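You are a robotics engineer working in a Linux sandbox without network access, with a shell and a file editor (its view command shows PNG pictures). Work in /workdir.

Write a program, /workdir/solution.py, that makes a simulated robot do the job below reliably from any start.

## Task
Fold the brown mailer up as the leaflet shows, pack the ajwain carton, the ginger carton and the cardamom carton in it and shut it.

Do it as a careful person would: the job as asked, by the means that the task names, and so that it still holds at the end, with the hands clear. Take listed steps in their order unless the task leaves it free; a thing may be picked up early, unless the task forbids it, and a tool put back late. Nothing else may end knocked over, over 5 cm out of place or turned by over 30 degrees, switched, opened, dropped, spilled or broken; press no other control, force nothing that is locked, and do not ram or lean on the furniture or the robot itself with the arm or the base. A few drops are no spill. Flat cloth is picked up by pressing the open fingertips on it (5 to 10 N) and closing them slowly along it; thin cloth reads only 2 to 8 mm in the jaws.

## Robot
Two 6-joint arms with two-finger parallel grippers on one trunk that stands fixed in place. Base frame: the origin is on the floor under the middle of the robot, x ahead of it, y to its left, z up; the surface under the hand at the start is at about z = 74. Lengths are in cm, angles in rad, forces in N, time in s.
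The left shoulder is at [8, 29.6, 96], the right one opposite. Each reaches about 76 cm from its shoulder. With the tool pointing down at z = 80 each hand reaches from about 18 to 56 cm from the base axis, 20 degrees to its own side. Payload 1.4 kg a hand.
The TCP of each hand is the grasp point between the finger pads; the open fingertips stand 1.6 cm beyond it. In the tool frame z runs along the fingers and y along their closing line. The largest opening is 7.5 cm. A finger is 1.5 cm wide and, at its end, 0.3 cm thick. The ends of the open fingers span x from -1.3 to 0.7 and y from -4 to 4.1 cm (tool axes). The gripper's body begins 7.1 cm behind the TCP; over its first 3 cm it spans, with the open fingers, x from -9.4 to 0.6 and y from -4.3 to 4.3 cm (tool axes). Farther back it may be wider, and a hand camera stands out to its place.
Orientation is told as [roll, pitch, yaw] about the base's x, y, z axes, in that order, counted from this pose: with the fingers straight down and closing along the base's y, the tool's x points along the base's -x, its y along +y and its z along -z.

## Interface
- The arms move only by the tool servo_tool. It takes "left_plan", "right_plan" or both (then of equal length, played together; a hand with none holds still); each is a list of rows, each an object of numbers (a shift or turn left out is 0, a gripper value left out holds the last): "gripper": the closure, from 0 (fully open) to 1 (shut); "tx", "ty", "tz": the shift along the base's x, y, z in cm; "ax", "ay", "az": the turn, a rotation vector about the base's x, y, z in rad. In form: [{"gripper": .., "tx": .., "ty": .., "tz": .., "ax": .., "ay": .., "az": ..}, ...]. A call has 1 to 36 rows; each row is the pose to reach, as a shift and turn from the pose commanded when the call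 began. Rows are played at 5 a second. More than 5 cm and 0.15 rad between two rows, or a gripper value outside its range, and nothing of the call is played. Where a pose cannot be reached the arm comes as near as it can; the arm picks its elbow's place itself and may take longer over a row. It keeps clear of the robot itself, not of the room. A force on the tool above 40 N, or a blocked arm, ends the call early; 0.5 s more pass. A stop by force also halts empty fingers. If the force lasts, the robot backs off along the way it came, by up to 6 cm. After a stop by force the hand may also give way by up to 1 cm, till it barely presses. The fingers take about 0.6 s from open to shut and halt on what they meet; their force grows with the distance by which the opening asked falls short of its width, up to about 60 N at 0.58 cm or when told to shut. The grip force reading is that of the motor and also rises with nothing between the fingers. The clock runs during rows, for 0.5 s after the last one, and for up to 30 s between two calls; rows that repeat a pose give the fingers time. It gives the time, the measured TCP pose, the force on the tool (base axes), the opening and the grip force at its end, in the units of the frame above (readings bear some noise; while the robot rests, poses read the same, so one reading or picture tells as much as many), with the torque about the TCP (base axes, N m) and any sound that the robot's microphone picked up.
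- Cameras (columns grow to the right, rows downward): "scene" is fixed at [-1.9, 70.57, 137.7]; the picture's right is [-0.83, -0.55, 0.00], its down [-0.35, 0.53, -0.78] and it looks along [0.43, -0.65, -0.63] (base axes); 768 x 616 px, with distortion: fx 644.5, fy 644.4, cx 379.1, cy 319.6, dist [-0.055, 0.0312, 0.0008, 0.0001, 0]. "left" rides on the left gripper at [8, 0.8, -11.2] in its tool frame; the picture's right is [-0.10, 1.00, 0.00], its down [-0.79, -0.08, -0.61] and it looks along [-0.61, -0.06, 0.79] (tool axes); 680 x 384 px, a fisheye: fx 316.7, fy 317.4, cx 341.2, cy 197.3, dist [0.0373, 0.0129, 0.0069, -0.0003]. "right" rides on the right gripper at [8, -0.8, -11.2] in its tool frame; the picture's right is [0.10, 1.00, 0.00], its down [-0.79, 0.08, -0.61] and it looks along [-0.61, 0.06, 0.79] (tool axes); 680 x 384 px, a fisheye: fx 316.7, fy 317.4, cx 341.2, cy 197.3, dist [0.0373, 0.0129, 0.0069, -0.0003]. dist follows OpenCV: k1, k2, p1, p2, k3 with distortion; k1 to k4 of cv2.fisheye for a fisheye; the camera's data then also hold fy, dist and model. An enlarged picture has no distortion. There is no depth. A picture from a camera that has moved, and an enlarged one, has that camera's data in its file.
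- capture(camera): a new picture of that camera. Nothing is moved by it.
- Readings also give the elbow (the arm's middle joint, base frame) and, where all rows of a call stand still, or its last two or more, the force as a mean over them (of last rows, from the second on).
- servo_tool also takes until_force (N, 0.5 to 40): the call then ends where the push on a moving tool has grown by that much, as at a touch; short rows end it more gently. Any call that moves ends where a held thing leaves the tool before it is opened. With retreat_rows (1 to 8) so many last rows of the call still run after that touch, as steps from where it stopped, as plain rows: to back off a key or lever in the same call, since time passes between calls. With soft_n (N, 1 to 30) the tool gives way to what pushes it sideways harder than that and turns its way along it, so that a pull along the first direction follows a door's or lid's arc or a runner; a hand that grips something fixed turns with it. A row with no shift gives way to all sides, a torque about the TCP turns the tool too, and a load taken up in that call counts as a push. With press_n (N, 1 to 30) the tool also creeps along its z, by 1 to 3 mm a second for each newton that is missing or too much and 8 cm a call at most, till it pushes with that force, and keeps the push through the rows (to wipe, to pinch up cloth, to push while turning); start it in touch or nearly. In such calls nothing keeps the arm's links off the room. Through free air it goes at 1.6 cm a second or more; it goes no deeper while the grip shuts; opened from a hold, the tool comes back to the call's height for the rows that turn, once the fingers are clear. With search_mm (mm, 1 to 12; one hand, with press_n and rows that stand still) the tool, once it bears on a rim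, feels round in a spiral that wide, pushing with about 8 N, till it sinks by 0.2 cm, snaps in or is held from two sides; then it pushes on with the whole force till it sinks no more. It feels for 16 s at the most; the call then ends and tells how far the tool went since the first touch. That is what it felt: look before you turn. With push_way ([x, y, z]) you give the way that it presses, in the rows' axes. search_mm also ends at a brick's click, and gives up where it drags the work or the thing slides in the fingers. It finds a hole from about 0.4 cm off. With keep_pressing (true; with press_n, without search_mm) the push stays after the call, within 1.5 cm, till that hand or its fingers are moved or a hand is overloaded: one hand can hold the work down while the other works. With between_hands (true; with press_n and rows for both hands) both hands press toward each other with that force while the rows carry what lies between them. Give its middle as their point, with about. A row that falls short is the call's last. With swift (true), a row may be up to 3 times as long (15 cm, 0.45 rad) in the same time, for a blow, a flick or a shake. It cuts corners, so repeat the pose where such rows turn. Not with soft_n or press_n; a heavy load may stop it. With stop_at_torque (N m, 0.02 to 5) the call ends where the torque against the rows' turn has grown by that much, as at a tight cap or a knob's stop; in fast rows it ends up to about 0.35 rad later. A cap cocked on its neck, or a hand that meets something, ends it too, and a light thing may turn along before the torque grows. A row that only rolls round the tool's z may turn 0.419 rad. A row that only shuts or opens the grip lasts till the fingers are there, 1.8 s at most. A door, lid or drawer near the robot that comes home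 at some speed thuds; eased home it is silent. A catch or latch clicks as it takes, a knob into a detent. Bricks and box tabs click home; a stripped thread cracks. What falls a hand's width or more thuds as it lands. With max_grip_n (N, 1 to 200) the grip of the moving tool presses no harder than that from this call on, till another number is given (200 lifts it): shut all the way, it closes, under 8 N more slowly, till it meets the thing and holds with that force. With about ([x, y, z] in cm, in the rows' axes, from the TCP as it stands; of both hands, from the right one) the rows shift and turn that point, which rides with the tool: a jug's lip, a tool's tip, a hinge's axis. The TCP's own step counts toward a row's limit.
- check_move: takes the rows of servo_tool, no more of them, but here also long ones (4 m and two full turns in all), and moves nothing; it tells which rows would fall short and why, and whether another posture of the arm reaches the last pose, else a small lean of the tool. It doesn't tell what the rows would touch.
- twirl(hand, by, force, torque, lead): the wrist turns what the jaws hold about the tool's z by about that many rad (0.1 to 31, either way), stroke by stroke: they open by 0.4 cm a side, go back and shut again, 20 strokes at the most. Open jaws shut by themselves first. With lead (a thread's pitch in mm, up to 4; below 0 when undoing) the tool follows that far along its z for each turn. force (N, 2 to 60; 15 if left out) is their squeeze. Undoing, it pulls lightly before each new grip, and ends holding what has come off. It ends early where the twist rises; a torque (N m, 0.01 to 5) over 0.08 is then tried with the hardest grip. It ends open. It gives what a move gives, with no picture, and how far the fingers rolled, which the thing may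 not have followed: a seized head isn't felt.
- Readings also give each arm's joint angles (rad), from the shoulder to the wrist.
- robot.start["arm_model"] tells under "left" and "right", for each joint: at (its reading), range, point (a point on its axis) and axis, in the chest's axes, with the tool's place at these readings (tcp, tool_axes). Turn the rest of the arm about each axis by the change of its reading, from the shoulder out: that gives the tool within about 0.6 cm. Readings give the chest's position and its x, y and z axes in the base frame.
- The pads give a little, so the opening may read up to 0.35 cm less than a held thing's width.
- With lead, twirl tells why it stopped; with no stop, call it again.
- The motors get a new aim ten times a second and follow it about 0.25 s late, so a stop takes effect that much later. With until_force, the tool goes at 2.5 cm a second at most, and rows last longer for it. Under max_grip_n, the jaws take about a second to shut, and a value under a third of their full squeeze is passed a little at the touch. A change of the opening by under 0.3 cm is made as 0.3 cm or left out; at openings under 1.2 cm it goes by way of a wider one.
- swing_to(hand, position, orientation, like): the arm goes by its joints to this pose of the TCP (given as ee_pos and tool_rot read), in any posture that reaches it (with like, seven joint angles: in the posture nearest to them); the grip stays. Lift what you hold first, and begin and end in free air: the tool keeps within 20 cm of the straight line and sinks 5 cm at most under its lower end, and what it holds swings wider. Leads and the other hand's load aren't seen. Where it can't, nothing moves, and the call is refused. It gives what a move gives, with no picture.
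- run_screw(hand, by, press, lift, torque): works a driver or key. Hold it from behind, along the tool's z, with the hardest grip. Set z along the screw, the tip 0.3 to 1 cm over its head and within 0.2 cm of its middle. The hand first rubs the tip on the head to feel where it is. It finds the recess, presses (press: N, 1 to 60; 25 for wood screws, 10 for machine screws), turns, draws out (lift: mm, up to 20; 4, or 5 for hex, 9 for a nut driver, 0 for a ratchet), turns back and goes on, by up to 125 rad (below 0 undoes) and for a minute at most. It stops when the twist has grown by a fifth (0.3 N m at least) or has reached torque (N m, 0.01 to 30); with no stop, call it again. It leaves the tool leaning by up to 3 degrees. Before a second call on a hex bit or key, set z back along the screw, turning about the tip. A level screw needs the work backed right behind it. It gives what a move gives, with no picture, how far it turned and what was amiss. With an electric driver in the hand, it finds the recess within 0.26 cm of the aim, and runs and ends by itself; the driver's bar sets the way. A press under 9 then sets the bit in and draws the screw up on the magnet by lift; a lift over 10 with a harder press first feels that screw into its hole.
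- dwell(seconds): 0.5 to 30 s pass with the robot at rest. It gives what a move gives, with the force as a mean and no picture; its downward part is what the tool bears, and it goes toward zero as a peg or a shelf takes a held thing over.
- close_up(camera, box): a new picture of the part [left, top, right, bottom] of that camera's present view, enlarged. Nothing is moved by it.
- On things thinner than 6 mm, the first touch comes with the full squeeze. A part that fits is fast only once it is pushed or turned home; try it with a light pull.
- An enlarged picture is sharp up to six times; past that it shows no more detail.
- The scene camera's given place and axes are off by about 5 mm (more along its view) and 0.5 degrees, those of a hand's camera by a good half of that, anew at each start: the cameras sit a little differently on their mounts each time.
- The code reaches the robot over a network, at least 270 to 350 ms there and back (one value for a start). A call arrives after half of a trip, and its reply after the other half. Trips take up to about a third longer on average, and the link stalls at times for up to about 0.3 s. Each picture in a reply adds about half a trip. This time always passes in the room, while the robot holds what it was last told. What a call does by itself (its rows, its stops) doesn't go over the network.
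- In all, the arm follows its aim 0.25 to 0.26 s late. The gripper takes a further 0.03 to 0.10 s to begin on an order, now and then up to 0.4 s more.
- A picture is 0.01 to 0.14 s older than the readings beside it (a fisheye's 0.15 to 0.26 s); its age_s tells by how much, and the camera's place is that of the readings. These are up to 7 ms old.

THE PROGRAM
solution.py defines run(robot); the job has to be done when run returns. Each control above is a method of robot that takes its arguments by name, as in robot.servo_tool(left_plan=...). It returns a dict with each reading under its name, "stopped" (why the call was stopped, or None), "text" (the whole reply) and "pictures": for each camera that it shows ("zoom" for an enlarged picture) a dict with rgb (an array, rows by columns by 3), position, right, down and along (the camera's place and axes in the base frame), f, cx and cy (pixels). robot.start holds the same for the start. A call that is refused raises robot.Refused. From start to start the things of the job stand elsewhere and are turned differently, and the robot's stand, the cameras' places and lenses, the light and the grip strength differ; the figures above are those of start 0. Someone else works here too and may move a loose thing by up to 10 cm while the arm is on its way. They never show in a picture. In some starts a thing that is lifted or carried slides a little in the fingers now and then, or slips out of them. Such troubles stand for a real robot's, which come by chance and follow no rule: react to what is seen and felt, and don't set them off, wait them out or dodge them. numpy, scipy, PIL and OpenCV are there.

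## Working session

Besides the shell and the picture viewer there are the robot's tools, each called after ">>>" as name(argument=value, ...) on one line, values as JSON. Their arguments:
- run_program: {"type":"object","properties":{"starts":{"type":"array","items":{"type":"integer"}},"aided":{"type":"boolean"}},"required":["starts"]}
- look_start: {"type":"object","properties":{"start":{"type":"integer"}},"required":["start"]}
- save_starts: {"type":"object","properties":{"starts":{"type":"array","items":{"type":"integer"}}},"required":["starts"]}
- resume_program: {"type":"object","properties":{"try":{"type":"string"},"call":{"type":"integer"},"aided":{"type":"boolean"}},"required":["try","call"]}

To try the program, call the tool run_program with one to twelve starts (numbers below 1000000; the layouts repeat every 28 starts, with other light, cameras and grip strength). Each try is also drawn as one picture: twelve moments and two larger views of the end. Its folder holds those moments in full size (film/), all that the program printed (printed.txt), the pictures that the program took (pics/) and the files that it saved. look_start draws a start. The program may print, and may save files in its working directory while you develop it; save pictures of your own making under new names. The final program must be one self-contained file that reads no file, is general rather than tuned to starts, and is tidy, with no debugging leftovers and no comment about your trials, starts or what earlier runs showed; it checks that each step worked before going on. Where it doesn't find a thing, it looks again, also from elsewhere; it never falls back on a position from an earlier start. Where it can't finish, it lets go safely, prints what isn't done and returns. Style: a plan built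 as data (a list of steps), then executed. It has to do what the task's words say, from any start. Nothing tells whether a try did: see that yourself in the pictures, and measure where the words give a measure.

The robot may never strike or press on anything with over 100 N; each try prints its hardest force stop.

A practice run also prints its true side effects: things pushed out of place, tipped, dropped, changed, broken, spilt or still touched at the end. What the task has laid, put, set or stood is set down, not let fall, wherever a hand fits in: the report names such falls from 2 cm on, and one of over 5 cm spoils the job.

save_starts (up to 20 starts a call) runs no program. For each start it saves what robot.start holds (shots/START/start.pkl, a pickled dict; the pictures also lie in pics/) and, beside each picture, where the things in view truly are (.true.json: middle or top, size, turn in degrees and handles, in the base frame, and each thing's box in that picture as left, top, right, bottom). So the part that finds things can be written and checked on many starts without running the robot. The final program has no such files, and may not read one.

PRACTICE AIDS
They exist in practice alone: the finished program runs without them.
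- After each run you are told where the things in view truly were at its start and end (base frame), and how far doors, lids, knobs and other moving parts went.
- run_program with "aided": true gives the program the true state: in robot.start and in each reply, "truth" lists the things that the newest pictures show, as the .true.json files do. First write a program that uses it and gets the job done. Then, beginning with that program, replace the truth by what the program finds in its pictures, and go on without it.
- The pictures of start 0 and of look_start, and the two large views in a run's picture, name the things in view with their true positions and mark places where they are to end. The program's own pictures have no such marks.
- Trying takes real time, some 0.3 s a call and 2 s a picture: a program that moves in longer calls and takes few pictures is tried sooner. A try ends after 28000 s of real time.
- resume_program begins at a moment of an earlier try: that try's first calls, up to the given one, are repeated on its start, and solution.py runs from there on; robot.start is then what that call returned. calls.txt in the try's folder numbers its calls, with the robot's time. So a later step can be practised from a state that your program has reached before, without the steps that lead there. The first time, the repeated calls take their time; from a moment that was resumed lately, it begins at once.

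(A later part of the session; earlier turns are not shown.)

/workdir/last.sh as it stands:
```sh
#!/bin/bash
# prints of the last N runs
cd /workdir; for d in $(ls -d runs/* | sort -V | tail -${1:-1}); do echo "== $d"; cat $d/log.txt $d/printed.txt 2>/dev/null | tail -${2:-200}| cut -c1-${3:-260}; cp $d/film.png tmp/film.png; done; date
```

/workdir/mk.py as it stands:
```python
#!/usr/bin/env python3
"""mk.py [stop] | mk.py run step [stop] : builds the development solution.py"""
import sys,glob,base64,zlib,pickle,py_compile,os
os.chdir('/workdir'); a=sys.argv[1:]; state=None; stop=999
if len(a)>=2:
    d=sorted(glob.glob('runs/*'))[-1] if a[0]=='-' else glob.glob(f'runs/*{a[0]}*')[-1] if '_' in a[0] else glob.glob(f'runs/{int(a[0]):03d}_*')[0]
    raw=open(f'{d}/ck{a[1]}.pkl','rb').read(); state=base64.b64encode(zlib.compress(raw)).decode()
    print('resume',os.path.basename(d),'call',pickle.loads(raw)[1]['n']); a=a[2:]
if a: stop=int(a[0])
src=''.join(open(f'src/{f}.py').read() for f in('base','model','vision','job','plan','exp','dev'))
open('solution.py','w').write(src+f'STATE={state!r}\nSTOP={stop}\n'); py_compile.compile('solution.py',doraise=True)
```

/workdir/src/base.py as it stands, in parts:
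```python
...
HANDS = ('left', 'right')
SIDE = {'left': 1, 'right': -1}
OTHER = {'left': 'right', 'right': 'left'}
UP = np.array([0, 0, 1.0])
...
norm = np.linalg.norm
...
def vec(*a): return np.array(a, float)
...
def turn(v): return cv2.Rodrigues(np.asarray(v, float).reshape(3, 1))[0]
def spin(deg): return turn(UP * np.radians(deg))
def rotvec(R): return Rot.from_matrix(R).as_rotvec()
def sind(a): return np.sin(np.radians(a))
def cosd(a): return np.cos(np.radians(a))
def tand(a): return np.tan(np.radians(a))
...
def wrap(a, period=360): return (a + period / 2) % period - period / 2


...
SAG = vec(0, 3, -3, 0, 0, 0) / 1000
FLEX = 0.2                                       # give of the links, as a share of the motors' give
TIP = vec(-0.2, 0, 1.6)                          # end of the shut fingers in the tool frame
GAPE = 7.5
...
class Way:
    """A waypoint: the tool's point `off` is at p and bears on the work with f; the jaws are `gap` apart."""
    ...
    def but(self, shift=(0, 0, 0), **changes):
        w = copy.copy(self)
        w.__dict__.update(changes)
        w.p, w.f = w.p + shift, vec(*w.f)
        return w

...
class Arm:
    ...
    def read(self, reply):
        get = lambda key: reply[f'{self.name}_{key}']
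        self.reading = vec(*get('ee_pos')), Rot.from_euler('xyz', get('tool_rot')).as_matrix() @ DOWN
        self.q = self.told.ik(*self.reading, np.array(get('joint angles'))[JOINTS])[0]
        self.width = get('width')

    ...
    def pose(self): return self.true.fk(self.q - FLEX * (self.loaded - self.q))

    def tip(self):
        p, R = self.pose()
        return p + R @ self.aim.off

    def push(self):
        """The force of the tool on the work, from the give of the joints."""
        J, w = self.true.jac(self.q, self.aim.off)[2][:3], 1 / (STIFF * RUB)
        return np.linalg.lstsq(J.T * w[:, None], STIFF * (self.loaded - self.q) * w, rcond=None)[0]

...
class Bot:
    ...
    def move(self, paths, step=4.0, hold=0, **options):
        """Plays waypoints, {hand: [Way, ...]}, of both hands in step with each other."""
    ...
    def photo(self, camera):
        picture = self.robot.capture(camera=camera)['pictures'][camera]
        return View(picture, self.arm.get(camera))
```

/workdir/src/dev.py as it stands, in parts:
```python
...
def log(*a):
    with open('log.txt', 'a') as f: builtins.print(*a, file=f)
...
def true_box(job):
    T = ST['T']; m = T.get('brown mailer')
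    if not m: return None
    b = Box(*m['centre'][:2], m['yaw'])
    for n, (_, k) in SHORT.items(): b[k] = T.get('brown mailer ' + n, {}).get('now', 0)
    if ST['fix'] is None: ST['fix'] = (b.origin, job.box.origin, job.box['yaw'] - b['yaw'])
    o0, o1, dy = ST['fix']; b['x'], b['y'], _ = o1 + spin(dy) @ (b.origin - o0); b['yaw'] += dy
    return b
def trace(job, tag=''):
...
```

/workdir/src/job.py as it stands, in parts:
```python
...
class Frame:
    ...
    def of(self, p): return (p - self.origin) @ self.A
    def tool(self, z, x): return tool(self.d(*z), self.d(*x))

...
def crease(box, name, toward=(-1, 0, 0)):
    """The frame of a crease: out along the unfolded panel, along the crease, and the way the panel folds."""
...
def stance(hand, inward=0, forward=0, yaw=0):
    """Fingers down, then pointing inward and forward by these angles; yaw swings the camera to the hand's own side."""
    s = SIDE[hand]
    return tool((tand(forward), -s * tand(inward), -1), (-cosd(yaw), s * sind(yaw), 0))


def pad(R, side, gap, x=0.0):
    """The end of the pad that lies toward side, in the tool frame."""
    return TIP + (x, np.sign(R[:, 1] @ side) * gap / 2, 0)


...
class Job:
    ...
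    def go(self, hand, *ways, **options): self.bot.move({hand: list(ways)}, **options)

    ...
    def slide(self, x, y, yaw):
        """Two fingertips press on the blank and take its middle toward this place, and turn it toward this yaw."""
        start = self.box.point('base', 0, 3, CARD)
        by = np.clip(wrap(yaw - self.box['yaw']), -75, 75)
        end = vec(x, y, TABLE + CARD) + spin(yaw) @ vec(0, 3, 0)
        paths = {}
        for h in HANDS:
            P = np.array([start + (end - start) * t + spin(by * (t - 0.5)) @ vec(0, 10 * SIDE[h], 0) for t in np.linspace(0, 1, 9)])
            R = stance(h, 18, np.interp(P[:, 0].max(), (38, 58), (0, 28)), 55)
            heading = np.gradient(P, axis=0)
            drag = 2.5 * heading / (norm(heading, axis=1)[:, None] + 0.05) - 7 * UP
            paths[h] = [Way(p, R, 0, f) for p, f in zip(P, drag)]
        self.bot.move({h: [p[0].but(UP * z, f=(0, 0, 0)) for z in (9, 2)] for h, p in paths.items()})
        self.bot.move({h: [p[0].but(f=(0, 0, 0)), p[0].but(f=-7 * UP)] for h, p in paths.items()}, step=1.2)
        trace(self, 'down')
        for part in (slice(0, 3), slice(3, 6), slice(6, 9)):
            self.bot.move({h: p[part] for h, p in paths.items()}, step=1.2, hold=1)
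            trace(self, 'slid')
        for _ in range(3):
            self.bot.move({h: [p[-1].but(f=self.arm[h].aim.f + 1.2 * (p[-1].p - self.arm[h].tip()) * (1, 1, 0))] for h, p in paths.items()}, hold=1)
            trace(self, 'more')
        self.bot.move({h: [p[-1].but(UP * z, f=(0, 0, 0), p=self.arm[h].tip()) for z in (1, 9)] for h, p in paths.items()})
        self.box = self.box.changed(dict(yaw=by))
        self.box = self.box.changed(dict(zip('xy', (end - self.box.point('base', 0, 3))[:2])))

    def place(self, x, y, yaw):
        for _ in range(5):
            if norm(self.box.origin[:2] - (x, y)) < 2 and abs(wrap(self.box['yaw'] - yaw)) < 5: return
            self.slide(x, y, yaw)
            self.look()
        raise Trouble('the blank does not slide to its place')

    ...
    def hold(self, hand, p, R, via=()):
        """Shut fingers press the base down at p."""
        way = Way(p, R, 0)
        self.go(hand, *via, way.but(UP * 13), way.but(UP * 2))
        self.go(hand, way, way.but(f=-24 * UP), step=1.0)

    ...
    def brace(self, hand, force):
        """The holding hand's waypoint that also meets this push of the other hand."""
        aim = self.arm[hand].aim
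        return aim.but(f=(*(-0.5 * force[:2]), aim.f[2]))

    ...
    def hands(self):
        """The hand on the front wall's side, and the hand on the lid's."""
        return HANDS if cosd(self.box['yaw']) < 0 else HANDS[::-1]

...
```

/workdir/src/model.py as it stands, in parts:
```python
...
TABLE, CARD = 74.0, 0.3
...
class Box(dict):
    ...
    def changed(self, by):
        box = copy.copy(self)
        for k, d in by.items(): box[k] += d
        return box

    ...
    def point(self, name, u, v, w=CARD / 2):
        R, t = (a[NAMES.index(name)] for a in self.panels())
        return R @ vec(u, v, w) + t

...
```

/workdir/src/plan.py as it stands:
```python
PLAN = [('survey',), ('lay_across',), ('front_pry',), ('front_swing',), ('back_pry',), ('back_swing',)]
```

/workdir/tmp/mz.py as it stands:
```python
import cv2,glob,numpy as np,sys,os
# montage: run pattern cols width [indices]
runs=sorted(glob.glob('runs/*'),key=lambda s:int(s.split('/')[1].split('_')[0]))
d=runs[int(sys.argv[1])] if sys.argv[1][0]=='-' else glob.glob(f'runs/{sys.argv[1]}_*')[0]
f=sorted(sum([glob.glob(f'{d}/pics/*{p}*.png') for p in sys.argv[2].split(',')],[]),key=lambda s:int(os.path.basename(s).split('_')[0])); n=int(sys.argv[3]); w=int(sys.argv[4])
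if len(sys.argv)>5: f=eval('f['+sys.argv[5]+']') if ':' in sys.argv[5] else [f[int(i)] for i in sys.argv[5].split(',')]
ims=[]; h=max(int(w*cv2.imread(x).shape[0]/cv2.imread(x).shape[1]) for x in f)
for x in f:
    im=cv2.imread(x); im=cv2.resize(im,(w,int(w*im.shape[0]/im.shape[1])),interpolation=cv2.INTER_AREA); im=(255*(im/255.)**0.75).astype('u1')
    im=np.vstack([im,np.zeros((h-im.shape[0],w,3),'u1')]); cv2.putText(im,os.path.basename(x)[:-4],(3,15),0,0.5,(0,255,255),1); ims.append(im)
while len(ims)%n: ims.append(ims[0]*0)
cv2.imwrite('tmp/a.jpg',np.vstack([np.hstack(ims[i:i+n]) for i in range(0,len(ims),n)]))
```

>>> resume_program(try="024_start23", call=31, aided=true)

```text
start 23: the program ran to its end; ended at 125 s after 49 calls; force stops 1, the hardest at 41 N; side effects: none; picture: runs/027_start23/film.png
truly, at the start (base frame, cm): brown mailer middle [43.7, -6.1, 74.1], turned -81.0 degrees; ajwain carton middle [53.4, 18.2, 74.8], turned 136.0 degrees; brown mailer inside top [44.1, -6.0, 74.3], turned -81.0 degrees; ginger carton middle [44.7, 37.7, 74.8], turned 56.0 degrees; cardamom carton middle [42.5, -41.9, 74.8], turned -119.0 degrees; brown mailer left front ear middle [32.7, 4.3, 74.1], turned to -0.0 degrees (shut 90.0, open 0.0); brown mailer left inner wall middle [40.3, 15.1, 74.1], turned to 0.0 degrees (shut 90.0, open 0.0); brown mailer left wall top middle [40.9, 11.2, 74.1], turned to 0.0 degrees (shut 90.0, open 0.0); brown mailer left outer wall middle [41.6, 7.3, 74.1], turned to -0.0 degrees (shut 90.0, open 0.0); brown mailer front wall middle [34.6, -7.6, 74.1], turned to 0.0 degrees (shut 90.0, open 0.0); brown mailer right front ear middle [36.6, -19.4, 74.1], turned to -0.0 degrees (shut 90.0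, open 0.0); brown mailer right outer wall middle [45.9, -19.4, 74.1], turned to -0.0 degrees (shut 90.0, open 0.0); brown mailer left back ear middle [50.8, 7.3, 74.1], turned to 0.0 degrees (shut 90.0, open 0.0); brown mailer right wall top middle [46.6, -23.3, 74.1], turned to 0.0 degrees (shut 90.0, open 0.0); brown mailer right inner wall middle [47.2, -27.2, 74.1], turned to 0.0 degrees (shut 90.0, open 0.0); brown mailer back wall middle [52.9, -4.6, 74.1], turned to -0.0 degrees (shut 90.0, open 0.0)
truly, at the end (base frame, cm): brown mailer middle [46.2, -7.6, 74.2], turned -92.0 degrees; ajwain carton middle [59.2, 17.8, 74.8], turned 112.0 degrees; ginger carton middle [44.7, 37.7, 74.8], turned 56.0 degrees; cardamom carton middle [42.5, -41.9, 74.8], turned -119.0 degrees; brown mailer left inner wall middle [46.9, 13.8, 74.2], turned to 0.0 degrees (shut 90.0, open 0.0); brown mailer left wall top middle [46.7, 9.9, 74.2], turned to 0.0 degrees (shut 90.0, open 0.0); brown mailer left outer wall middle [46.6, 5.9, 74.2], turned to -0.0 degrees (shut 90.0, open 0.0); brown mailer left front ear middle [37.4, 4.7, 74.2], turned to 0.0 degrees (shut 90.0, open 0.0); brown mailer right inner wall middle [45.6, -29.0, 74.2], turned to 0.0 degrees (shut 90.0, open 0.0); brown mailer right wall top middle [45.8, -25.1, 74.2], turned to 0.0 degrees (shut 90.0, open 0.0); brown mailer right front ear middle [36.7, -19.4, 74.2], turned to 0.0 degrees (shut 90.0, open 0.0); brown mailer front wall middle [37.0, -7.4, 74.2], turned to -0.0 degrees (shut 90.0, open 0.0); brown mailer right outer wall middle [45.9, -21.1, 74.2], turned to -0.0 degrees (shut 90.0, open 0.0); brown mailer left lid wing middle [65.0, 3.3, 74.2], turned to 0.0 degrees (shut 90.0, open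 0.0); brown mailer back wall middle [55.6, -7.9, 74.2], turned to -0.0 degrees (shut 90.0, open 0.0); brown mailer right back ear middle [55.1, -19.9, 74.2], turned to 0.0 degrees (shut 90.0, open 0.0)
truly, parts that move: brown mailer left front ear turns from 90 (shut) to 0 (open) degrees: -0 at the start, -0 to -0 on the way, 0 at the end; brown mailer left inner wall turns from 90 (shut) to 0 (open) degrees: 0 at the start, 0 to 0 on the way, 0 at the end; brown mailer left wall top turns from 90 (shut) to 0 (open) degrees: 0 at the start, 0 to 0 on the way, 0 at the end; brown mailer left outer wall turns from 90 (shut) to 0 (open) degrees: -0 at the start, -0 to -0 on the way, -0 at the end; brown mailer front wall turns from 90 (shut) to 0 (open) degrees: 0 at the start, 0 to 0 on the way, -0 at the end; brown mailer right front ear turns from 90 (shut) to 0 (open) degrees: -0 at the start, -0 to -0 on the way, 0 at the end; brown mailer right outer wall turns from 90 (shut) to 0 (open) degrees: -0 at the start, -0 to -0 on the way, -0 at the end; brown mailer left back ear turns from 90 (shut) to 0 (open) degrees: 0 at the start, 0 to 0 on the way, 0 at the end
```

```bash
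cd /workdir && ./last.sh 1 80
```

```text
== runs/027_start23
[1] probe_block  call 31 t=48
2 cmd-read [-1.16 -0.02 -4.22] 4.4 0.041 dq [-0.    0.08  0.04 -0.11 -0.03 -0.01] P [  2.19  -0.03 -21.81] [-2.1, -0.8, 23.2] tip [40.08 20.02 74.36]
4 cmd-read [ 0.63 -0.25 -3.96] 4.0 0.047 dq [-0.    0.08  0.03 -0.16 -0.02 -0.01] P [  4.55  -0.07 -22.  ] [-2.0, -1.3, 23.3] tip [39.8  20.09 74.33]
6 cmd-read [ 2.44 -0.5  -3.58] 4.4 0.107 dq [-0.01  0.07  0.01 -0.2  -0.01 -0.02] P [  6.83  -0.12 -22.34] [-4.8, -1.6, 23.0] tip [39.51 20.19 74.32]
8 cmd-read [ 4.26 -0.81 -3.08] 5.3 0.173 dq [-0.01  0.07  0.   -0.25  0.   -0.03] P [  9.23  -0.19 -22.38] [-6.5, -1.3, 22.0] tip [39.21 20.3  74.3 ]
10 cmd-read [ 6.08 -1.13 -2.43] 6.6 0.239 dq [-0.01  0.06 -0.01 -0.3   0.01 -0.03] P [ 11.58  -0.26 -22.41] [-9.9, -1.9, 21.6] tip [38.92 20.4  74.28]
12 cmd-read [ 7.96 -1.43 -1.61] 8.2 0.307 dq [-0.02  0.06 -0.02 -0.34  0.02 -0.04] P [ 13.93  -0.28 -22.48] [-13.4, 0.3, 21.6] tip [38.69 20.47 74.28]
14 cmd-read [ 9.91 -1.72 -0.57] 10.1 0.38 dq [-0.02  0.05 -0.03 -0.39  0.04 -0.05] P [ 16.35  -0.32 -22.46] [-16.6, 0.3, 19.8] tip [38.38 20.55 74.24]
16 cmd-read [11.65 -1.84  0.52] 11.8 0.447 dq [-0.02  0.04 -0.04 -0.44  0.05 -0.06] P [ 18.72  -0.32 -22.72] [-17.7, 0.9, 20.0] tip [38.09 20.63 74.25]
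18 cmd-read [12.88 -1.94  1.71] 13.1 0.503 dq [-0.02  0.03 -0.04 -0.48  0.06 -0.06] P [ 20.93  -0.45 -22.78] [-18.9, 0.7, 19.7] tip [38.33 20.67 74.24]
20 cmd-read [-0.01  0.2  -0.63] 0.7 0.014 dq [ 0.    0.02  0.02 -0.01  0.01 -0.  ] P [ 1.72  0.2  -1.82] [-0.8, 0.0, 2.0] tip [56.49 17.43 77.84]
2 cmd-read [-2.59 -0.83 -4.37] 5.1 0.101 dq [ 0.01  0.09  0.04 -0.08 -0.08  0.  ] P [ -0.05  -2.   -22.5 ] [-0.2, 1.7, 23.4] tip [40.14 19.91 74.41]
4 cmd-read [-2.34 -1.94 -4.31] 5.3 0.124 dq [ 0.02  0.09  0.04 -0.1  -0.11  0.01] P [ -0.08  -4.34 -22.43] [0.1, 3.0, 23.3] tip [40.1 20.1 74.4]
6 cmd-read [-2.13 -3.08 -4.25] 5.7 0.156 dq [ 0.03  0.08  0.03 -0.12 -0.15  0.01] P [ -0.04  -6.6  -22.92] [0.1, 5.9, 23.0] tip [40.06 20.24 74.45]
8 cmd-read [-1.91 -4.19 -4.09] 6.2 0.191 dq [ 0.03  0.08  0.03 -0.14 -0.18  0.02] P [ -0.05  -8.92 -22.83] [0.6, 7.4, 22.5] tip [40.01 20.4  74.41]
10 cmd-read [-1.73 -5.29 -3.94] 6.8 0.229 dq [ 0.04  0.08  0.03 -0.15 -0.22  0.02] P [ -0.03 -11.19 -23.09] [0.2, 10.7, 23.1] tip [39.97 20.53 74.44]
12 cmd-read [-1.55 -6.37 -3.72] 7.5 0.27 dq [ 0.05  0.07  0.03 -0.17 -0.26  0.03] P [ -0.04 -13.45 -23.47] [-1.0, 13.2, 23.1] tip [39.91 20.66 74.43]
14 cmd-read [-1.37 -7.47 -3.48] 8.4 0.311 dq [ 0.06  0.07  0.02 -0.19 -0.29  0.03] P [ -0.06 -15.72 -23.52] [1.7, 15.2, 23.6] tip [39.82 20.81 74.45]
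16 cmd-read [-1.28 -8.6  -3.19] 9.3 0.355 dq [ 0.07  0.07  0.02 -0.21 -0.33  0.04] P [ -0.11 -18.05 -23.68] [2.5, 16.2, 23.1] tip [39.82 21.   74.45]
18 cmd-read [-1.2  -9.7  -2.88] 10.2 0.396 dq [ 0.08  0.07  0.01 -0.22 -0.36  0.04] P [ -0.17 -20.34 -23.5 ] [1.0, 19.6, 22.2] tip [39.77 21.15 74.47]
20 cmd-read [ -1.14 -10.7   -2.52] 11.0 0.435 dq [ 0.09  0.06  0.01 -0.24 -0.4   0.05] P [ -0.12 -22.54 -23.97] [-0.3, 20.6, 22.1] tip [39.73 21.19 74.47]
2 cmd-read [-0.28  0.79 -1.3 ] 1.5 0.041 dq [-0.    0.02  0.01 -0.02  0.03 -0.01] P [ 0.21  0.19 -3.94] [-3.4, 0.2, 5.6] tip [40.03 19.9  74.06]
4 cmd-read [-0.93  1.37 -2.51] 3.0 0.08 dq [-0.    0.03  0.02 -0.03  0.07 -0.02] P [ 0.21  0.12 -8.59] [-2.1, -0.3, 9.8] tip [40.08 19.84 74.18]
6 cmd-read [-1.47  1.97 -3.54] 4.3 0.12 dq [-0.    0.05  0.03 -0.05  0.11 -0.03] P [  0.1    0.12 -13.23] [0.4, -0.3, 15.2] tip [40.12 19.77 74.33]
8 cmd-read [-1.97  2.61 -4.48] 5.5 0.161 dq [-0.    0.07  0.04 -0.06  0.15 -0.04] P [  0.     0.25 -17.74] [-1.1, -0.5, 20.1] tip [40.21 19.66 74.45]
10 cmd-read [-2.42  3.23 -5.42] 6.8 0.203 dq [ 0.    0.09  0.04 -0.07  0.19 -0.04] P [ -0.15   0.12 -22.75] [0.9, -0.1, 23.8] tip [40.23 19.6  74.63]
12 cmd-read [-2.91  3.9  -6.31] 8.0 0.243 dq [-0.    0.1   0.05 -0.09  0.23 -0.05] P [ -0.16   0.3  -27.26] [-0.1, -0.7, 28.7] tip [40.24 19.46 74.79]
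14 cmd-read [-3.18  4.57 -6.96] 8.9 0.282 dq [-0.    0.12  0.05 -0.1   0.27 -0.06] P [ -0.41   0.61 -31.42] [1.7, -0.6, 30.7] tip [39.98 19.38 74.71]
16 cmd-read [-3.63  5.21 -7.57] 9.9 0.321 dq [ 0.    0.13  0.06 -0.11  0.3  -0.07] P [ -0.76   0.75 -35.9 ] [2.3, -0.8, 34.9] tip [39.92 19.33 74.64]
18 cmd-read [-4.2   5.86 -8.31] 11.0 0.362 dq [ 0.    0.15  0.07 -0.13  0.34 -0.08] P [ -0.91   0.91 -40.48] [2.1, -0.3, 37.7] tip [39.96 19.23 74.79]
a move ended early: stopped in row 2 (left hand): the force on the tool passed its limit at 41 N (the readings are from after the stop); the commanded pose is now the measured one
20 cmd-read [-3.89  6.61 -9.4 ] 12.1 0.41 dq [ 0.    0.16  0.07 -0.16  0.39 -0.1 ] P [0. 0. 0.] [-1.7, -0.7, 4.8] tip [39.03 19.54 73.97]
2 cmd-read [-0.59 -0.61 -1.08] 1.4 0.034 dq [ 0.01  0.02  0.   -0.    0.01 -0.03] P [-0.65 -3.3  -3.14] [1.6, 4.8, 6.3] tip [40.61 20.89 74.14]
4 cmd-read [-0.73 -0.36 -1.83] 2.0 0.049 dq [ 0.02  0.03  0.01 -0.02  0.03 -0.03] P [-0.2  -3.6  -5.59] [-2.3, 0.5, 10.1] tip [40.61 20.9  74.18]
6 cmd-read [-1.23 -0.12 -2.68] 2.9 0.08 dq [ 0.02  0.03  0.01 -0.04  0.07 -0.04] P [-0.44 -3.83 -8.17] [2.3, 3.7, 10.3] tip [40.63 20.88 74.27]
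8 cmd-read [-1.55  0.17 -3.5 ] 3.8 0.114 dq [ 0.02  0.04  0.01 -0.05  0.1  -0.05] P [ -0.86  -3.92 -10.61] [1.9, 3.6, 13.3] tip [40.67 20.85 74.39]
10 cmd-read [-1.67  0.51 -4.26] 4.6 0.146 dq [ 0.02  0.05  0.01 -0.07  0.13 -0.05] P [ -0.65  -4.09 -13.11] [0.6, 2.3, 16.6] tip [40.68 20.82 74.49]
12 cmd-read [-1.86  0.95 -5.14] 5.6 0.186 dq [ 0.02  0.06  0.02 -0.08  0.16 -0.06] P [ -0.58  -4.2  -15.52] [-0.8, 1.9, 18.8] tip [40.68 20.79 74.61]
14 cmd-read [-1.9   1.38 -5.93] 6.4 0.22 dq [ 0.02  0.06  0.02 -0.1   0.19 -0.07] P [ -0.64  -3.95 -17.72] [-0.4, 2.0, 20.2] tip [40.74 20.71 74.71]
16 cmd-read [-2.03  1.77 -6.67] 7.2 0.254 dq [ 0.02  0.07  0.02 -0.11  0.22 -0.08] P [ -0.65  -4.04 -20.18] [1.7, 4.0, 22.4] tip [40.77 20.67 74.84]
18 cmd-read [-2.17  2.16 -7.39] 8.0 0.285 dq [ 0.02  0.08  0.02 -0.12  0.25 -0.09] P [ -0.84  -4.   -22.39] [2.9, 4.4, 24.6] tip [40.8  20.64 74.95]
20 cmd-read [-2.29  2.57 -8.07] 8.8 0.318 dq [ 0.02  0.09  0.02 -0.14  0.28 -0.09] P [ -0.75  -4.05 -24.81] [-0.2, 4.2, 26.8] tip [40.78 20.59 75.07]
  end M1.9,2.2 y-11 |l -27.2,1.0,4.4 e-0.9,0.0,-1.6 P1,-2,3
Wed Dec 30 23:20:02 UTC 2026
```

```bash
cd /workdir && sed -i 's/^FLEX = 0.2 /FLEX = 0.08/' src/base.py && ls runs/026_start23/pics runs/026_start23/film; python3 tmp/mz.py 026 zoom 1 700
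```

```text
runs/026_start23/film:
00_45s.png
01_45s.png
02_51s.png
03_51s.png
04_51s.png
05_57s.png
06_57s.png
07_63s.png
08_63s.png
09_63s.png
10_64s.png
11_64s.png

runs/026_start23/pics:
053_zoom.json
053_zoom.png
```

View /workdir/runs/026_start23/film.png

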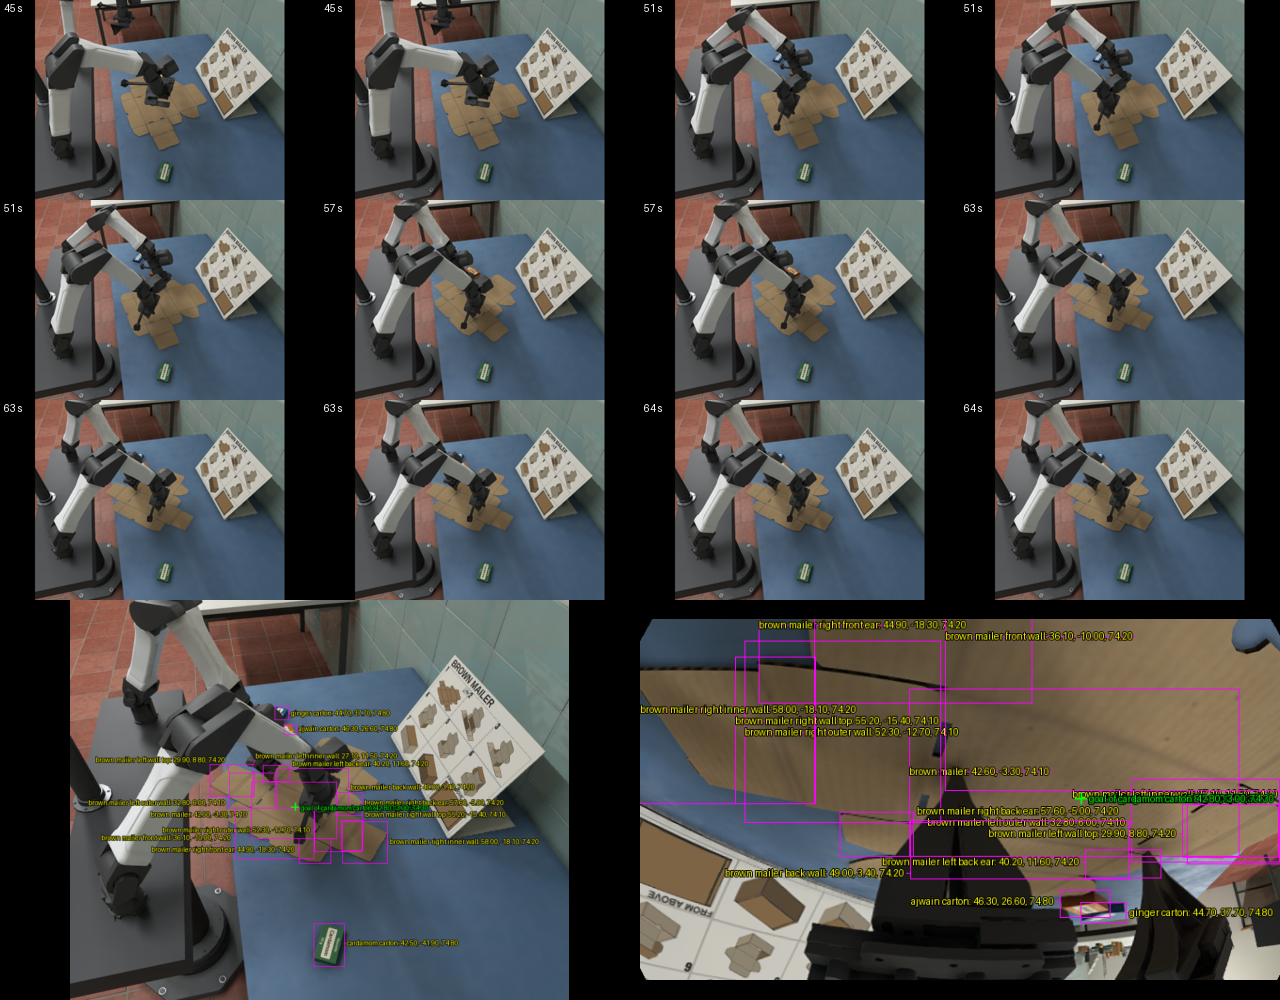

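```bash
cd /workdir && cat > src/exp.py <<'E'

def probe_block(self):
    for hand, p, R, d, N, two in (('left', (42, 26, 74), stance('left', 0, 0, 55), (1, 0, 0), 10, 0), ('left', (42, 26, 74), stance('left', 18, 22, 55), (-1, 0, 0), 10, 0), ('left', (42, 26, 74), stance('left', 18, 22, 55), (-1, 0, 0), 10, 1), ('left', (42, 26, 74), stance('left', 18, 22, 55), (-.7, -.7, 0), 10, 1)):
        a = self.arm[hand]; w = Way(p, R, 0); f0 = vec(0, 0, -N)
        self.go(hand, w.but(UP * 6), w, w.but(f=f0))
        for k in (4, 5.5, 6.5, 7.5, 8.5):
            try: self.bot.move({hand: [w.but(f=f0 + k * vec(*d))], **({'right': [self.arm['right'].aim]} if two else {})}, hold=1); ok = True
            except Trouble as e: log(e); ok = False
            if ok: s = a.sent; q = a.loaded
            log(k, 'cmd-read', s[0] - a.reading[0], round(norm(s[0] - a.reading[0]), 1), round(norm(rotvec(s[1] @ a.reading[1].T)), 3), 'P', a.push(), self.bot.reply['left_contact_force'], 'tip', a.tip())
            if not ok: break
        self.go(hand, w, w.but(UP * 6))
Job.probe_block = probe_block
PLAN[1:] = [('probe_block',)]
E
./mk.py 24 1
```

```text
resume 024_start23 call 31
```

>>> resume_program(try="024_start23", call=31, aided=true)

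```text
start 23: the program ran to its end; ended at 91 s after 29 calls; force stops 0; side effects: none; picture: runs/028_start23/film.png
truly, at the start (base frame, cm): brown mailer middle [43.7, -6.1, 74.1], turned -81.0 degrees; ajwain carton middle [53.4, 18.2, 74.8], turned 136.0 degrees; brown mailer inside top [44.1, -6.0, 74.3], turned -81.0 degrees; ginger carton middle [44.7, 37.7, 74.8], turned 56.0 degrees; cardamom carton middle [42.5, -41.9, 74.8], turned -119.0 degrees; brown mailer left front ear middle [32.7, 4.3, 74.1], turned to -0.0 degrees (shut 90.0, open 0.0); brown mailer left inner wall middle [40.3, 15.1, 74.1], turned to 0.0 degrees (shut 90.0, open 0.0); brown mailer left wall top middle [40.9, 11.2, 74.1], turned to 0.0 degrees (shut 90.0, open 0.0); brown mailer left outer wall middle [41.6, 7.3, 74.1], turned to -0.0 degrees (shut 90.0, open 0.0); brown mailer front wall middle [34.6, -7.6, 74.1], turned to 0.0 degrees (shut 90.0, open 0.0); brown mailer right front ear middle [36.6, -19.4, 74.1], turned to -0.0 degrees (shut 90.0, open 0.0); brown mailer right outer wall middle [45.9, -19.4, 74.1], turned to -0.0 degrees (shut 90.0, open 0.0); brown mailer left back ear middle [50.8, 7.3, 74.1], turned to 0.0 degrees (shut 90.0, open 0.0); brown mailer right wall top middle [46.6, -23.3, 74.1], turned to 0.0 degrees (shut 90.0, open 0.0); brown mailer right inner wall middle [47.2, -27.2, 74.1], turned to 0.0 degrees (shut 90.0, open 0.0); brown mailer back wall middle [52.9, -4.6, 74.1], turned to -0.0 degrees (shut 90.0, open 0.0)
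truly, at the end (base frame, cm): brown mailer middle [43.7, -6.1, 74.1], turned -81.0 degrees; ajwain carton middle [53.4, 18.2, 74.8], turned 136.0 degrees; ginger carton middle [44.7, 37.7, 74.8], turned 56.0 degrees; cardamom carton middle [42.5, -41.9, 74.8], turned -119.0 degrees; brown mailer left inner wall middle [40.3, 15.1, 74.1], turned to 0.0 degrees (shut 90.0, open 0.0); brown mailer left wall top middle [40.9, 11.2, 74.1], turned to 0.0 degrees (shut 90.0, open 0.0); brown mailer left outer wall middle [41.6, 7.3, 74.1], turned to -0.0 degrees (shut 90.0, open 0.0); brown mailer left back ear middle [50.8, 7.3, 74.1], turned to 0.0 degrees (shut 90.0, open 0.0); brown mailer left front ear middle [32.7, 4.3, 74.1], turned to -0.0 degrees (shut 90.0, open 0.0); brown mailer left lid wing middle [60.0, 8.2, 74.1], turned to 0.0 degrees (shut 90.0, open 0.0); brown mailer right inner wall middle [47.2, -27.2, 74.1], turned to 0.0 degrees (shut 90.0, open 0.0); brown mailer right front ear middle [36.6, -19.4, 74.1], turned to -0.0 degrees (shut 90.0, open 0.0); brown mailer right wall top middle [46.6, -23.3, 74.1], turned to 0.0 degrees (shut 90.0, open 0.0); brown mailer right outer wall middle [45.9, -19.4, 74.1], turned to -0.0 degrees (shut 90.0, open 0.0); brown mailer back wall middle [52.9, -4.6, 74.1], turned to -0.0 degrees (shut 90.0, open 0.0); brown mailer front wall middle [34.6, -7.6, 74.1], turned to 0.0 degrees (shut 90.0, open 0.0)
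truly, parts that move: brown mailer left front ear turns from 90 (shut) to 0 (open) degrees: -0 at the start, -0 to -0 on the way, -0 at the end; brown mailer left inner wall turns from 90 (shut) to 0 (open) degrees: 0 at the start, 0 to 0 on the way, 0 at the end; brown mailer left wall top turns from 90 (shut) to 0 (open) degrees: 0 at the start, 0 to 0 on the way, 0 at the end; brown mailer left outer wall turns from 90 (shut) to 0 (open) degrees: -0 at the start, -0 to -0 on the way, -0 at the end; brown mailer front wall turns from 90 (shut) to 0 (open) degrees: 0 at the start, 0 to 0 on the way, 0 at the end; brown mailer right front ear turns from 90 (shut) to 0 (open) degrees: -0 at the start, -0 to -0 on the way, -0 at the end; brown mailer right outer wall turns from 90 (shut) to 0 (open) degrees: -0 at the start, -0 to -0 on the way, -0 at the end; brown mailer left back ear turns from 90 (shut) to 0 (open) degrees: 0 at the start, 0 to 0 on the way, 0 at the end
```

```bash
cd /workdir && ./last.sh 1 80
```

```text
== runs/028_start23
[1] probe_block  call 31 t=48
4 cmd-read [ 1.94 -0.49 -1.4 ] 2.4 0.084 P [ 4.15 -0.09 -9.85] [-3.1, -0.2, 9.3] tip [41.9  26.04 73.9 ]
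5.5 cmd-read [ 3.34 -0.68 -0.78] 3.5 0.135 P [ 5.69 -0.14 -9.69] [-2.6, 1.3, 8.5] tip [41.85 26.09 73.94]
6.5 cmd-read [ 4.23 -0.86 -0.46] 4.3 0.167 P [ 6.69 -0.15 -9.75] [-4.5, -0.3, 9.0] tip [41.82 26.09 73.92]
7.5 cmd-read [ 5.17 -1.04 -0.08] 5.3 0.2 P [ 7.71 -0.21 -9.67] [-5.9, 0.7, 7.6] tip [41.79 26.13 73.91]
8.5 cmd-read [ 6.14 -1.15  0.33] 6.3 0.234 P [ 8.76 -0.17 -9.67] [-5.1, 1.9, 7.0] tip [41.78 26.11 73.92]
4 cmd-read [-7.44  0.47 -3.75] 8.3 0.265 P [ -2.87  -0.21 -12.61] [1.2, 0.9, 18.0] tip [42.02 25.9  74.26]
5.5 cmd-read [-8.58  0.6  -3.89] 9.4 0.31 P [ -4.77  -0.12 -11.93] [2.2, 0.6, 19.0] tip [41.89 25.91 74.21]
6.5 cmd-read [-9.37  0.66 -3.98] 10.2 0.338 P [ -5.67  -0.2  -12.33] [3.1, -0.1, 17.9] tip [41.94 25.95 74.23]
7.5 cmd-read [-10.27   0.65  -4.06] 11.1 0.368 P [ -6.51  -0.29 -12.86] [1.9, 0.2, 17.4] tip [41.98 26.   74.24]
8.5 cmd-read [-11.24   0.64  -4.15] 12.0 0.401 P [ -7.55  -0.19 -12.74] [5.4, -1.3, 16.8] tip [42.   25.93 74.27]
4 cmd-read [-7.33  0.32 -3.79] 8.3 0.261 P [ -2.31  -0.58 -13.89] [0.9, 0.7, 16.6] tip [41.9  26.06 74.31]
5.5 cmd-read [-8.46  0.29 -3.89] 9.3 0.306 P [ -4.18  -0.4  -13.18] [1.9, 1.2, 17.8] tip [41.72 26.02 74.22]
6.5 cmd-read [-9.16  0.31 -3.95] 10.0 0.334 P [ -5.32  -0.38 -13.06] [3.1, 2.5, 17.5] tip [41.77 26.02 74.24]
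7.5 cmd-read [-9.81  0.32 -3.99] 10.6 0.356 P [ -6.02  -0.49 -13.39] [4.3, 0.2, 18.0] tip [41.81 26.01 74.26]
8.5 cmd-read [-10.91   0.36  -4.09] 11.7 0.391 P [ -6.97  -0.48 -13.56] [4.3, 2.2, 16.5] tip [41.84 26.   74.27]
4 cmd-read [-6.53 -0.9  -3.46] 7.4 0.235 P [ -1.66  -3.22 -12.92] [0.5, 3.0, 18.7] tip [42.15 26.02 74.31]
5.5 cmd-read [-7.33 -1.3  -3.54] 8.2 0.271 P [ -3.25  -4.18 -12.03] [1.9, 4.4, 18.2] tip [42.06 26.02 74.27]
6.5 cmd-read [-7.81 -1.56 -3.56] 8.7 0.293 P [ -4.1   -4.84 -11.77] [1.8, 3.5, 17.4] tip [42.03 26.   74.26]
7.5 cmd-read [-8.26 -1.82 -3.61] 9.2 0.307 P [ -4.12  -5.73 -12.98] [0.7, 5.2, 17.6] tip [42.17 26.02 74.33]
8.5 cmd-read [-9.03 -2.1  -3.6 ] 9.9 0.34 P [ -5.51  -6.23 -11.73] [3.8, 6.8, 17.7] tip [41.93 26.01 74.21]
  end |l -32.1,4.1,6.0 e-0.1,0.2,0 P0,0,-0 |r 28.1,-14.2,21.9 e0.0,0.1,0.0 P-0,-0,0
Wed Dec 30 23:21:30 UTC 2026
```

```bash
cd /workdir && echo "" > src/exp.py && python3 - <<'E'
s=open('src/job.py').read()
a=s.index("        start = self.box.point('base', 0, 3, CARD)"); b=s.index("    def place(self")
s=s[:a]+'''        start = self.box.point('base', 0, 3, CARD)
        by = np.clip(wrap(yaw - self.box['yaw']), -65, 65)
        end = vec(x, y, TABLE + CARD) + spin(yaw) @ vec(0, 3, 0)
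        paths = {}
        for h in HANDS:
            P = np.array([start + (end - start) * t + spin(by * (t - 0.5)) @ vec(0, 12 * SIDE[h], 0) for t in np.linspace(0, 1, 9)])
            heading = np.gradient(P, axis=0)
            drag = 5.5 * heading / (norm(heading, axis=1)[:, None] + 0.02) - 10 * UP
            paths[h] = [Way(p + UP * 0.1, stance(h, 12, np.interp(p[0], (44, 60), (0, 26)), 55), 0, f) for p, f in zip(P, drag)]
        self.bot.move({h: [p[0].but(UP * z, f=(0, 0, 0)) for z in (9, 2)] for h, p in paths.items()})
        self.bot.move({h: [p[0].but(f=(0, 0, 0)), p[0].but(f=-10 * UP)] + p for h, p in paths.items()}, step=1.5, hold=2)
        trace(self, 'slid')
        self.bot.move({h: [p[-1].but(UP * z, f=(0, 0, -f), p=self.arm[h].tip()) for z, f in ((0, 6), (0.5, 0), (9, 0))] for h, p in paths.items()})
        self.box = self.box.changed(dict(yaw=by))
        self.box = self.box.changed(dict(zip('xy', (end - self.box.point('base', 0, 3))[:2])))

'''+s[b:]
open('src/job.py','w').write(s)
E
./mk.py 24 1
```

```text
resume 024_start23 call 31
```

>>> resume_program(try="024_start23", call=31, aided=true)

```text
start 23: the program ran to its end; ended at 129 s after 36 calls; force stops 0; side effects: mailer is still touched; picture: runs/029_start23/film.png
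truly, at the start (base frame, cm): brown mailer middle [43.7, -6.1, 74.1], turned -81.0 degrees; ajwain carton middle [53.4, 18.2, 74.8], turned 136.0 degrees; brown mailer inside top [44.1, -6.0, 74.3], turned -81.0 degrees; ginger carton middle [44.7, 37.7, 74.8], turned 56.0 degrees; cardamom carton middle [42.5, -41.9, 74.8], turned -119.0 degrees; brown mailer left front ear middle [32.7, 4.3, 74.1], turned to -0.0 degrees (shut 90.0, open 0.0); brown mailer left inner wall middle [40.3, 15.1, 74.1], turned to 0.0 degrees (shut 90.0, open 0.0); brown mailer left wall top middle [40.9, 11.2, 74.1], turned to 0.0 degrees (shut 90.0, open 0.0); brown mailer left outer wall middle [41.6, 7.3, 74.1], turned to -0.0 degrees (shut 90.0, open 0.0); brown mailer front wall middle [34.6, -7.6, 74.1], turned to 0.0 degrees (shut 90.0, open 0.0); brown mailer right front ear middle [36.6, -19.4, 74.1], turned to -0.0 degrees (shut 90.0, open 0.0); brown mailer right outer wall middle [45.9, -19.4, 74.1], turned to -0.0 degrees (shut 90.0, open 0.0); brown mailer left back ear middle [50.8, 7.3, 74.1], turned to 0.0 degrees (shut 90.0, open 0.0); brown mailer right wall top middle [46.6, -23.3, 74.1], turned to 0.0 degrees (shut 90.0, open 0.0); brown mailer right inner wall middle [47.2, -27.2, 74.1], turned to 0.0 degrees (shut 90.0, open 0.0); brown mailer back wall middle [52.9, -4.6, 74.1], turned to -0.0 degrees (shut 90.0, open 0.0)
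truly, at the end (base frame, cm): brown mailer middle [41.6, -3.6, 74.1], turned -23.0 degrees; ajwain carton middle [43.5, 27.7, 74.8], turned 63.0 degrees; brown mailer inside top [41.8, -3.2, 74.3], turned -23.0 degrees; ginger carton middle [44.7, 37.7, 74.8], turned 56.0 degrees; cardamom carton middle [42.5, -41.9, 74.8], turned -119.0 degrees; brown mailer front wall middle [38.4, -10.9, 76.9], turned to 49.0 degrees (shut 90.0, open 0.0); brown mailer back wall middle [45.4, 5.0, 74.1], turned to 0.0 degrees (shut 90.0, open 0.0); brown mailer left outer wall middle [29.3, 1.8, 74.2], turned to 0.0 degrees (shut 90.0, open 0.0); brown mailer right outer wall middle [54.0, -9.0, 74.2], turned to 0.0 degrees (shut 90.0, open 0.0); brown mailer left front ear middle [27.5, -6.1, 76.8], turned to 0.0 degrees (shut 90.0, open 0.0); brown mailer right front ear middle [49.5, -15.7, 76.8], turned to 0.0 degrees (shut 90.0, open 0.0); brown mailer left back ear middle [34.3, 9.6, 74.2], turned to 0.0 degrees (shut 90.0, open 0.0); brown mailer right back ear middle [56.3, 0.0, 74.2], turned to 0.1 degrees (shut 90.0, open 0.0); brown mailer left wall top middle [25.6, 3.4, 74.2], turned to -0.0 degrees (shut 90.0, open 0.0); brown mailer right wall top middle [57.7, -10.6, 74.2], turned to 0.1 degrees (shut 90.0, open 0.0); brown mailer lid middle [49.0, 13.3, 74.2], turned to 0.1 degrees (shut 90.0, open 0.0)
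truly, parts that move: brown mailer left front ear turns from 90 (shut) to 0 (open) degrees: -0 at the start, -0 to -0 on the way, 0 at the end; brown mailer left inner wall turns from 90 (shut) to 0 (open) degrees: 0 at the start, 0 to 0 on the way, 0 at the end; brown mailer left wall top turns from 90 (shut) to 0 (open) degrees: 0 at the start, 0 to 0 on the way, -0 at the end; brown mailer left outer wall turns from 90 (shut) to 0 (open) degrees: -0 at the start, -0 to -0 on the way, 0 at the end; brown mailer front wall turns from 90 (shut) to 0 (open) degrees: 0 at the start, 0 to 94.2 on the way, 49 at the end; brown mailer right front ear turns from 90 (shut) to 0 (open) degrees: -0 at the start, -0 to -0 on the way, 0 at the end; brown mailer right outer wall turns from 90 (shut) to 0 (open) degrees: -0 at the start, -0 to -0 on the way, 0 at the end; brown mailer left back ear turns from 90 (shut) to 0 (open) degrees: 0 at the start, 0 to 0 on the way, 0 at the end
```

```bash
cd /workdir && ./last.sh 1 80
```

```text
== runs/029_start23
[1] lay_across  call 31 t=48
  slid M-2.8,-1.8 y51 |l -16.2,-4.6,0.4 e0.1,0.2,0 P-1,-6,-9 |r 5.3,4.7,0.6 e-0.8,0.9,0.2 P-3,3,-9
  look {'x': 41.1, 'y': -3.6, 'yaw': -29.7}
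  slid M0.1,-0.3 y7 |l -6.6,12.5,0.4 e0.6,0.0,0 P-5,-3,-10 |r 6.5,-7.6,0.5 e0.0,-0.3,0.1 P4,3,-10
  look {'x': 41.1, 'y': -3.9, 'yaw': -22.7}
  end M0.0,0.0 y0 |l -5.2,13.7,9.0 e0.0,0.3,-0.3 P0,-0,0 |r 5.3,-8.0,9.3 e-0.1,0.0,-0.2 P0,0,0
[2] front_pry  call 37 t=67
edge 0.63 -0.01
  pry F=9 |l -2.7,1.8,0.4 e0.3,-0.1,0.1 P-0,-5,-24 |r -3.1,-13.0,1.2 e-0.1,0.4,0.1 P1,9,1
  pry F=20 |r -3.2,-12.7,2.6 e-0.2,0.4,0 P1,10,0
  pry F=8 |r -1.3,-6.6,5.8 e1.7,5.8,1.9 P-0,1,2
  pry |r -1.5,-5.5,6.7 e1.5,6.1,1.8 P-0,-0,1
  end |l -2.7,1.9,0.4 e0.3,0.1,0.1 P-0,-0,-25 |r -1.5,-9.2,8.3 e0,0,-0.2 P-0,-0,2
[3] front_swing  call 47 t=90
  swing 24 M0.0,0.4 y-1 F=25 |r -3.1,-11.7,2.3 e-0.1,-1.6,-1.1 P0,11,0
  swing 65 F=61 |r -3.1,-8.3,4.9 e-0.1,-0.2,-0.2 P-0,4,1
  swing 95 F=90 |r -3.0,-5.6,5.6 e0,-0.1,-0.1 P-0,3,0
  swing 99 F=94 |r -3.0,-5.2,5.5 e0,-0.1,-0.1 P-0,4,-1
  swing 100
  let F=62 |r -3.0,-8.3,4.7 e0.0,-0.5,-0.5 P0,3,-1
  look {'x': 41.2, 'y': -3.6, 'yaw': -22.7}
  end M0.0,0.0 y0 F=49 |l -3.1,1.6,13.0 e-0.1,0.1,-0.3 P0,-0,0 |r -2.6,-16.1,14.0 e0.4,-0.1,-0.2 P-0,2,-1
[4] back_pry  call 56 t=105
edge 0.23 0.0
  pry B=4 Lid=4 Tk=1 |l 0.1,30.5,3.5 e0.1,0.1,-0.4 P-0,-4,1 |r -0.1,0.8,0.5 e-0.1,0.1,0.2 P-0,1,-25
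  pry B=11 Lid=11 Tk=4 |l 0.1,29.1,8.7 e0.1,0,-0.2 P0,-4,-0
  pry B=0 Lid=0 Tk=-0 |l -0.3,24.4,12.9 e-0.3,-2.3,-0.6 P0,-0,2
  pry |l 1.4,22.3,16.3 e1.4,-2.1,-0.3 P-1,-0,-2
FAIL Trouble('the left hand cannot reach [51. 18. 91.]')
  fail
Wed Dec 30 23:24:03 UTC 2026
```

```bash
cd /workdir && cat > src/exp.py <<'E'

def xpry(self, hand, F, length, along, push, lift, angle, follow=0.0):
        arm, R = self.arm[hand], F.tool((-tand(10), -tand(8), -1), (-sind(20), cosd(20), 0))
        off = pad(R, F.d(1, 0, 0), GAPE, 0.7)
        axis = np.cross(F.d(1,0,0), F.d(0,0,1))
        way = lambda r, z, f=(0, 0, 0), a=0: F.way((r, along, z), turn(axis*np.radians(a*follow)) @ R, GAPE, f, off)
        self.go(hand, way(length + 1.5, 10), way(length + 1.3, 2))
        self.go(hand, way(length + 1.3, 0), way(length + 1.3, -0.15, (0, 0, -3)), step=1.0)
        z = F.of(arm.tip())[2]
        self.go(hand, way(length - 0.3, z, (-5, 0, -3)), step=0.5, hold=1)
        r, _, z = F.of(arm.tip())
        log('edge', round(r - length, 2), round(z + 0.15, 2))
        path = [way(r, z, (-push, 0, -2))]
        for a in np.arange(3, angle + 1, 3):
            side = lift * min(1, a / 16) + 0.5
            path.append(way(r - length * (1 - cosd(a)), z + length * sind(a),
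                            (-push * cosd(a) - side * sind(a), 0, side * cosd(a) - push * sind(a)), a))
        for w in path:
            self.bot.move({hand: [w], OTHER[hand]: [self.brace(OTHER[hand], w.f)]}, step=0.8)
            a = true_box(self)['front']; x, y, z = F.of(arm.tip()); P = arm.push() @ F.A; c = -vec(*self.bot.reply[hand + '_contact_force']) @ F.A
            log(f'a={a:.1f} tip r {x*cosd(a)+z*sind(a):.2f} w {z*cosd(a)-x*sind(a):.2f} y {y:.2f} P {P[0]*cosd(a)+P[2]*sind(a):.1f} {P[2]*cosd(a)-P[0]*sind(a):.1f} {P[1]:.1f} cf {c[0]*cosd(a)+c[2]*sind(a):.1f} {c[2]*cosd(a)-c[0]*sind(a):.1f} {c[1]:.1f}', np.degrees(rotvec(arm.pose()[1] @ R.T)) @ F.A)
            if x*cosd(a)+z*sind(a) < length - 1: break
def x1(self):
    hand, holder = self.hands()
    F = crease(self.box, 'front')
    self.hold(holder, F.p(-10.5, 3, CARD / 2), F.tool((tand(25), 0, -1), (0, 1, 0)))
    xpry(self, hand, F, 7.25, 3, 9, 4, 45)
    self.bot.photo(hand)
Job.x1 = x1
PLAN[2:] = [('x1',)]
E
./mk.py 29 2
```

```text
resume 029_start23 call 37
```

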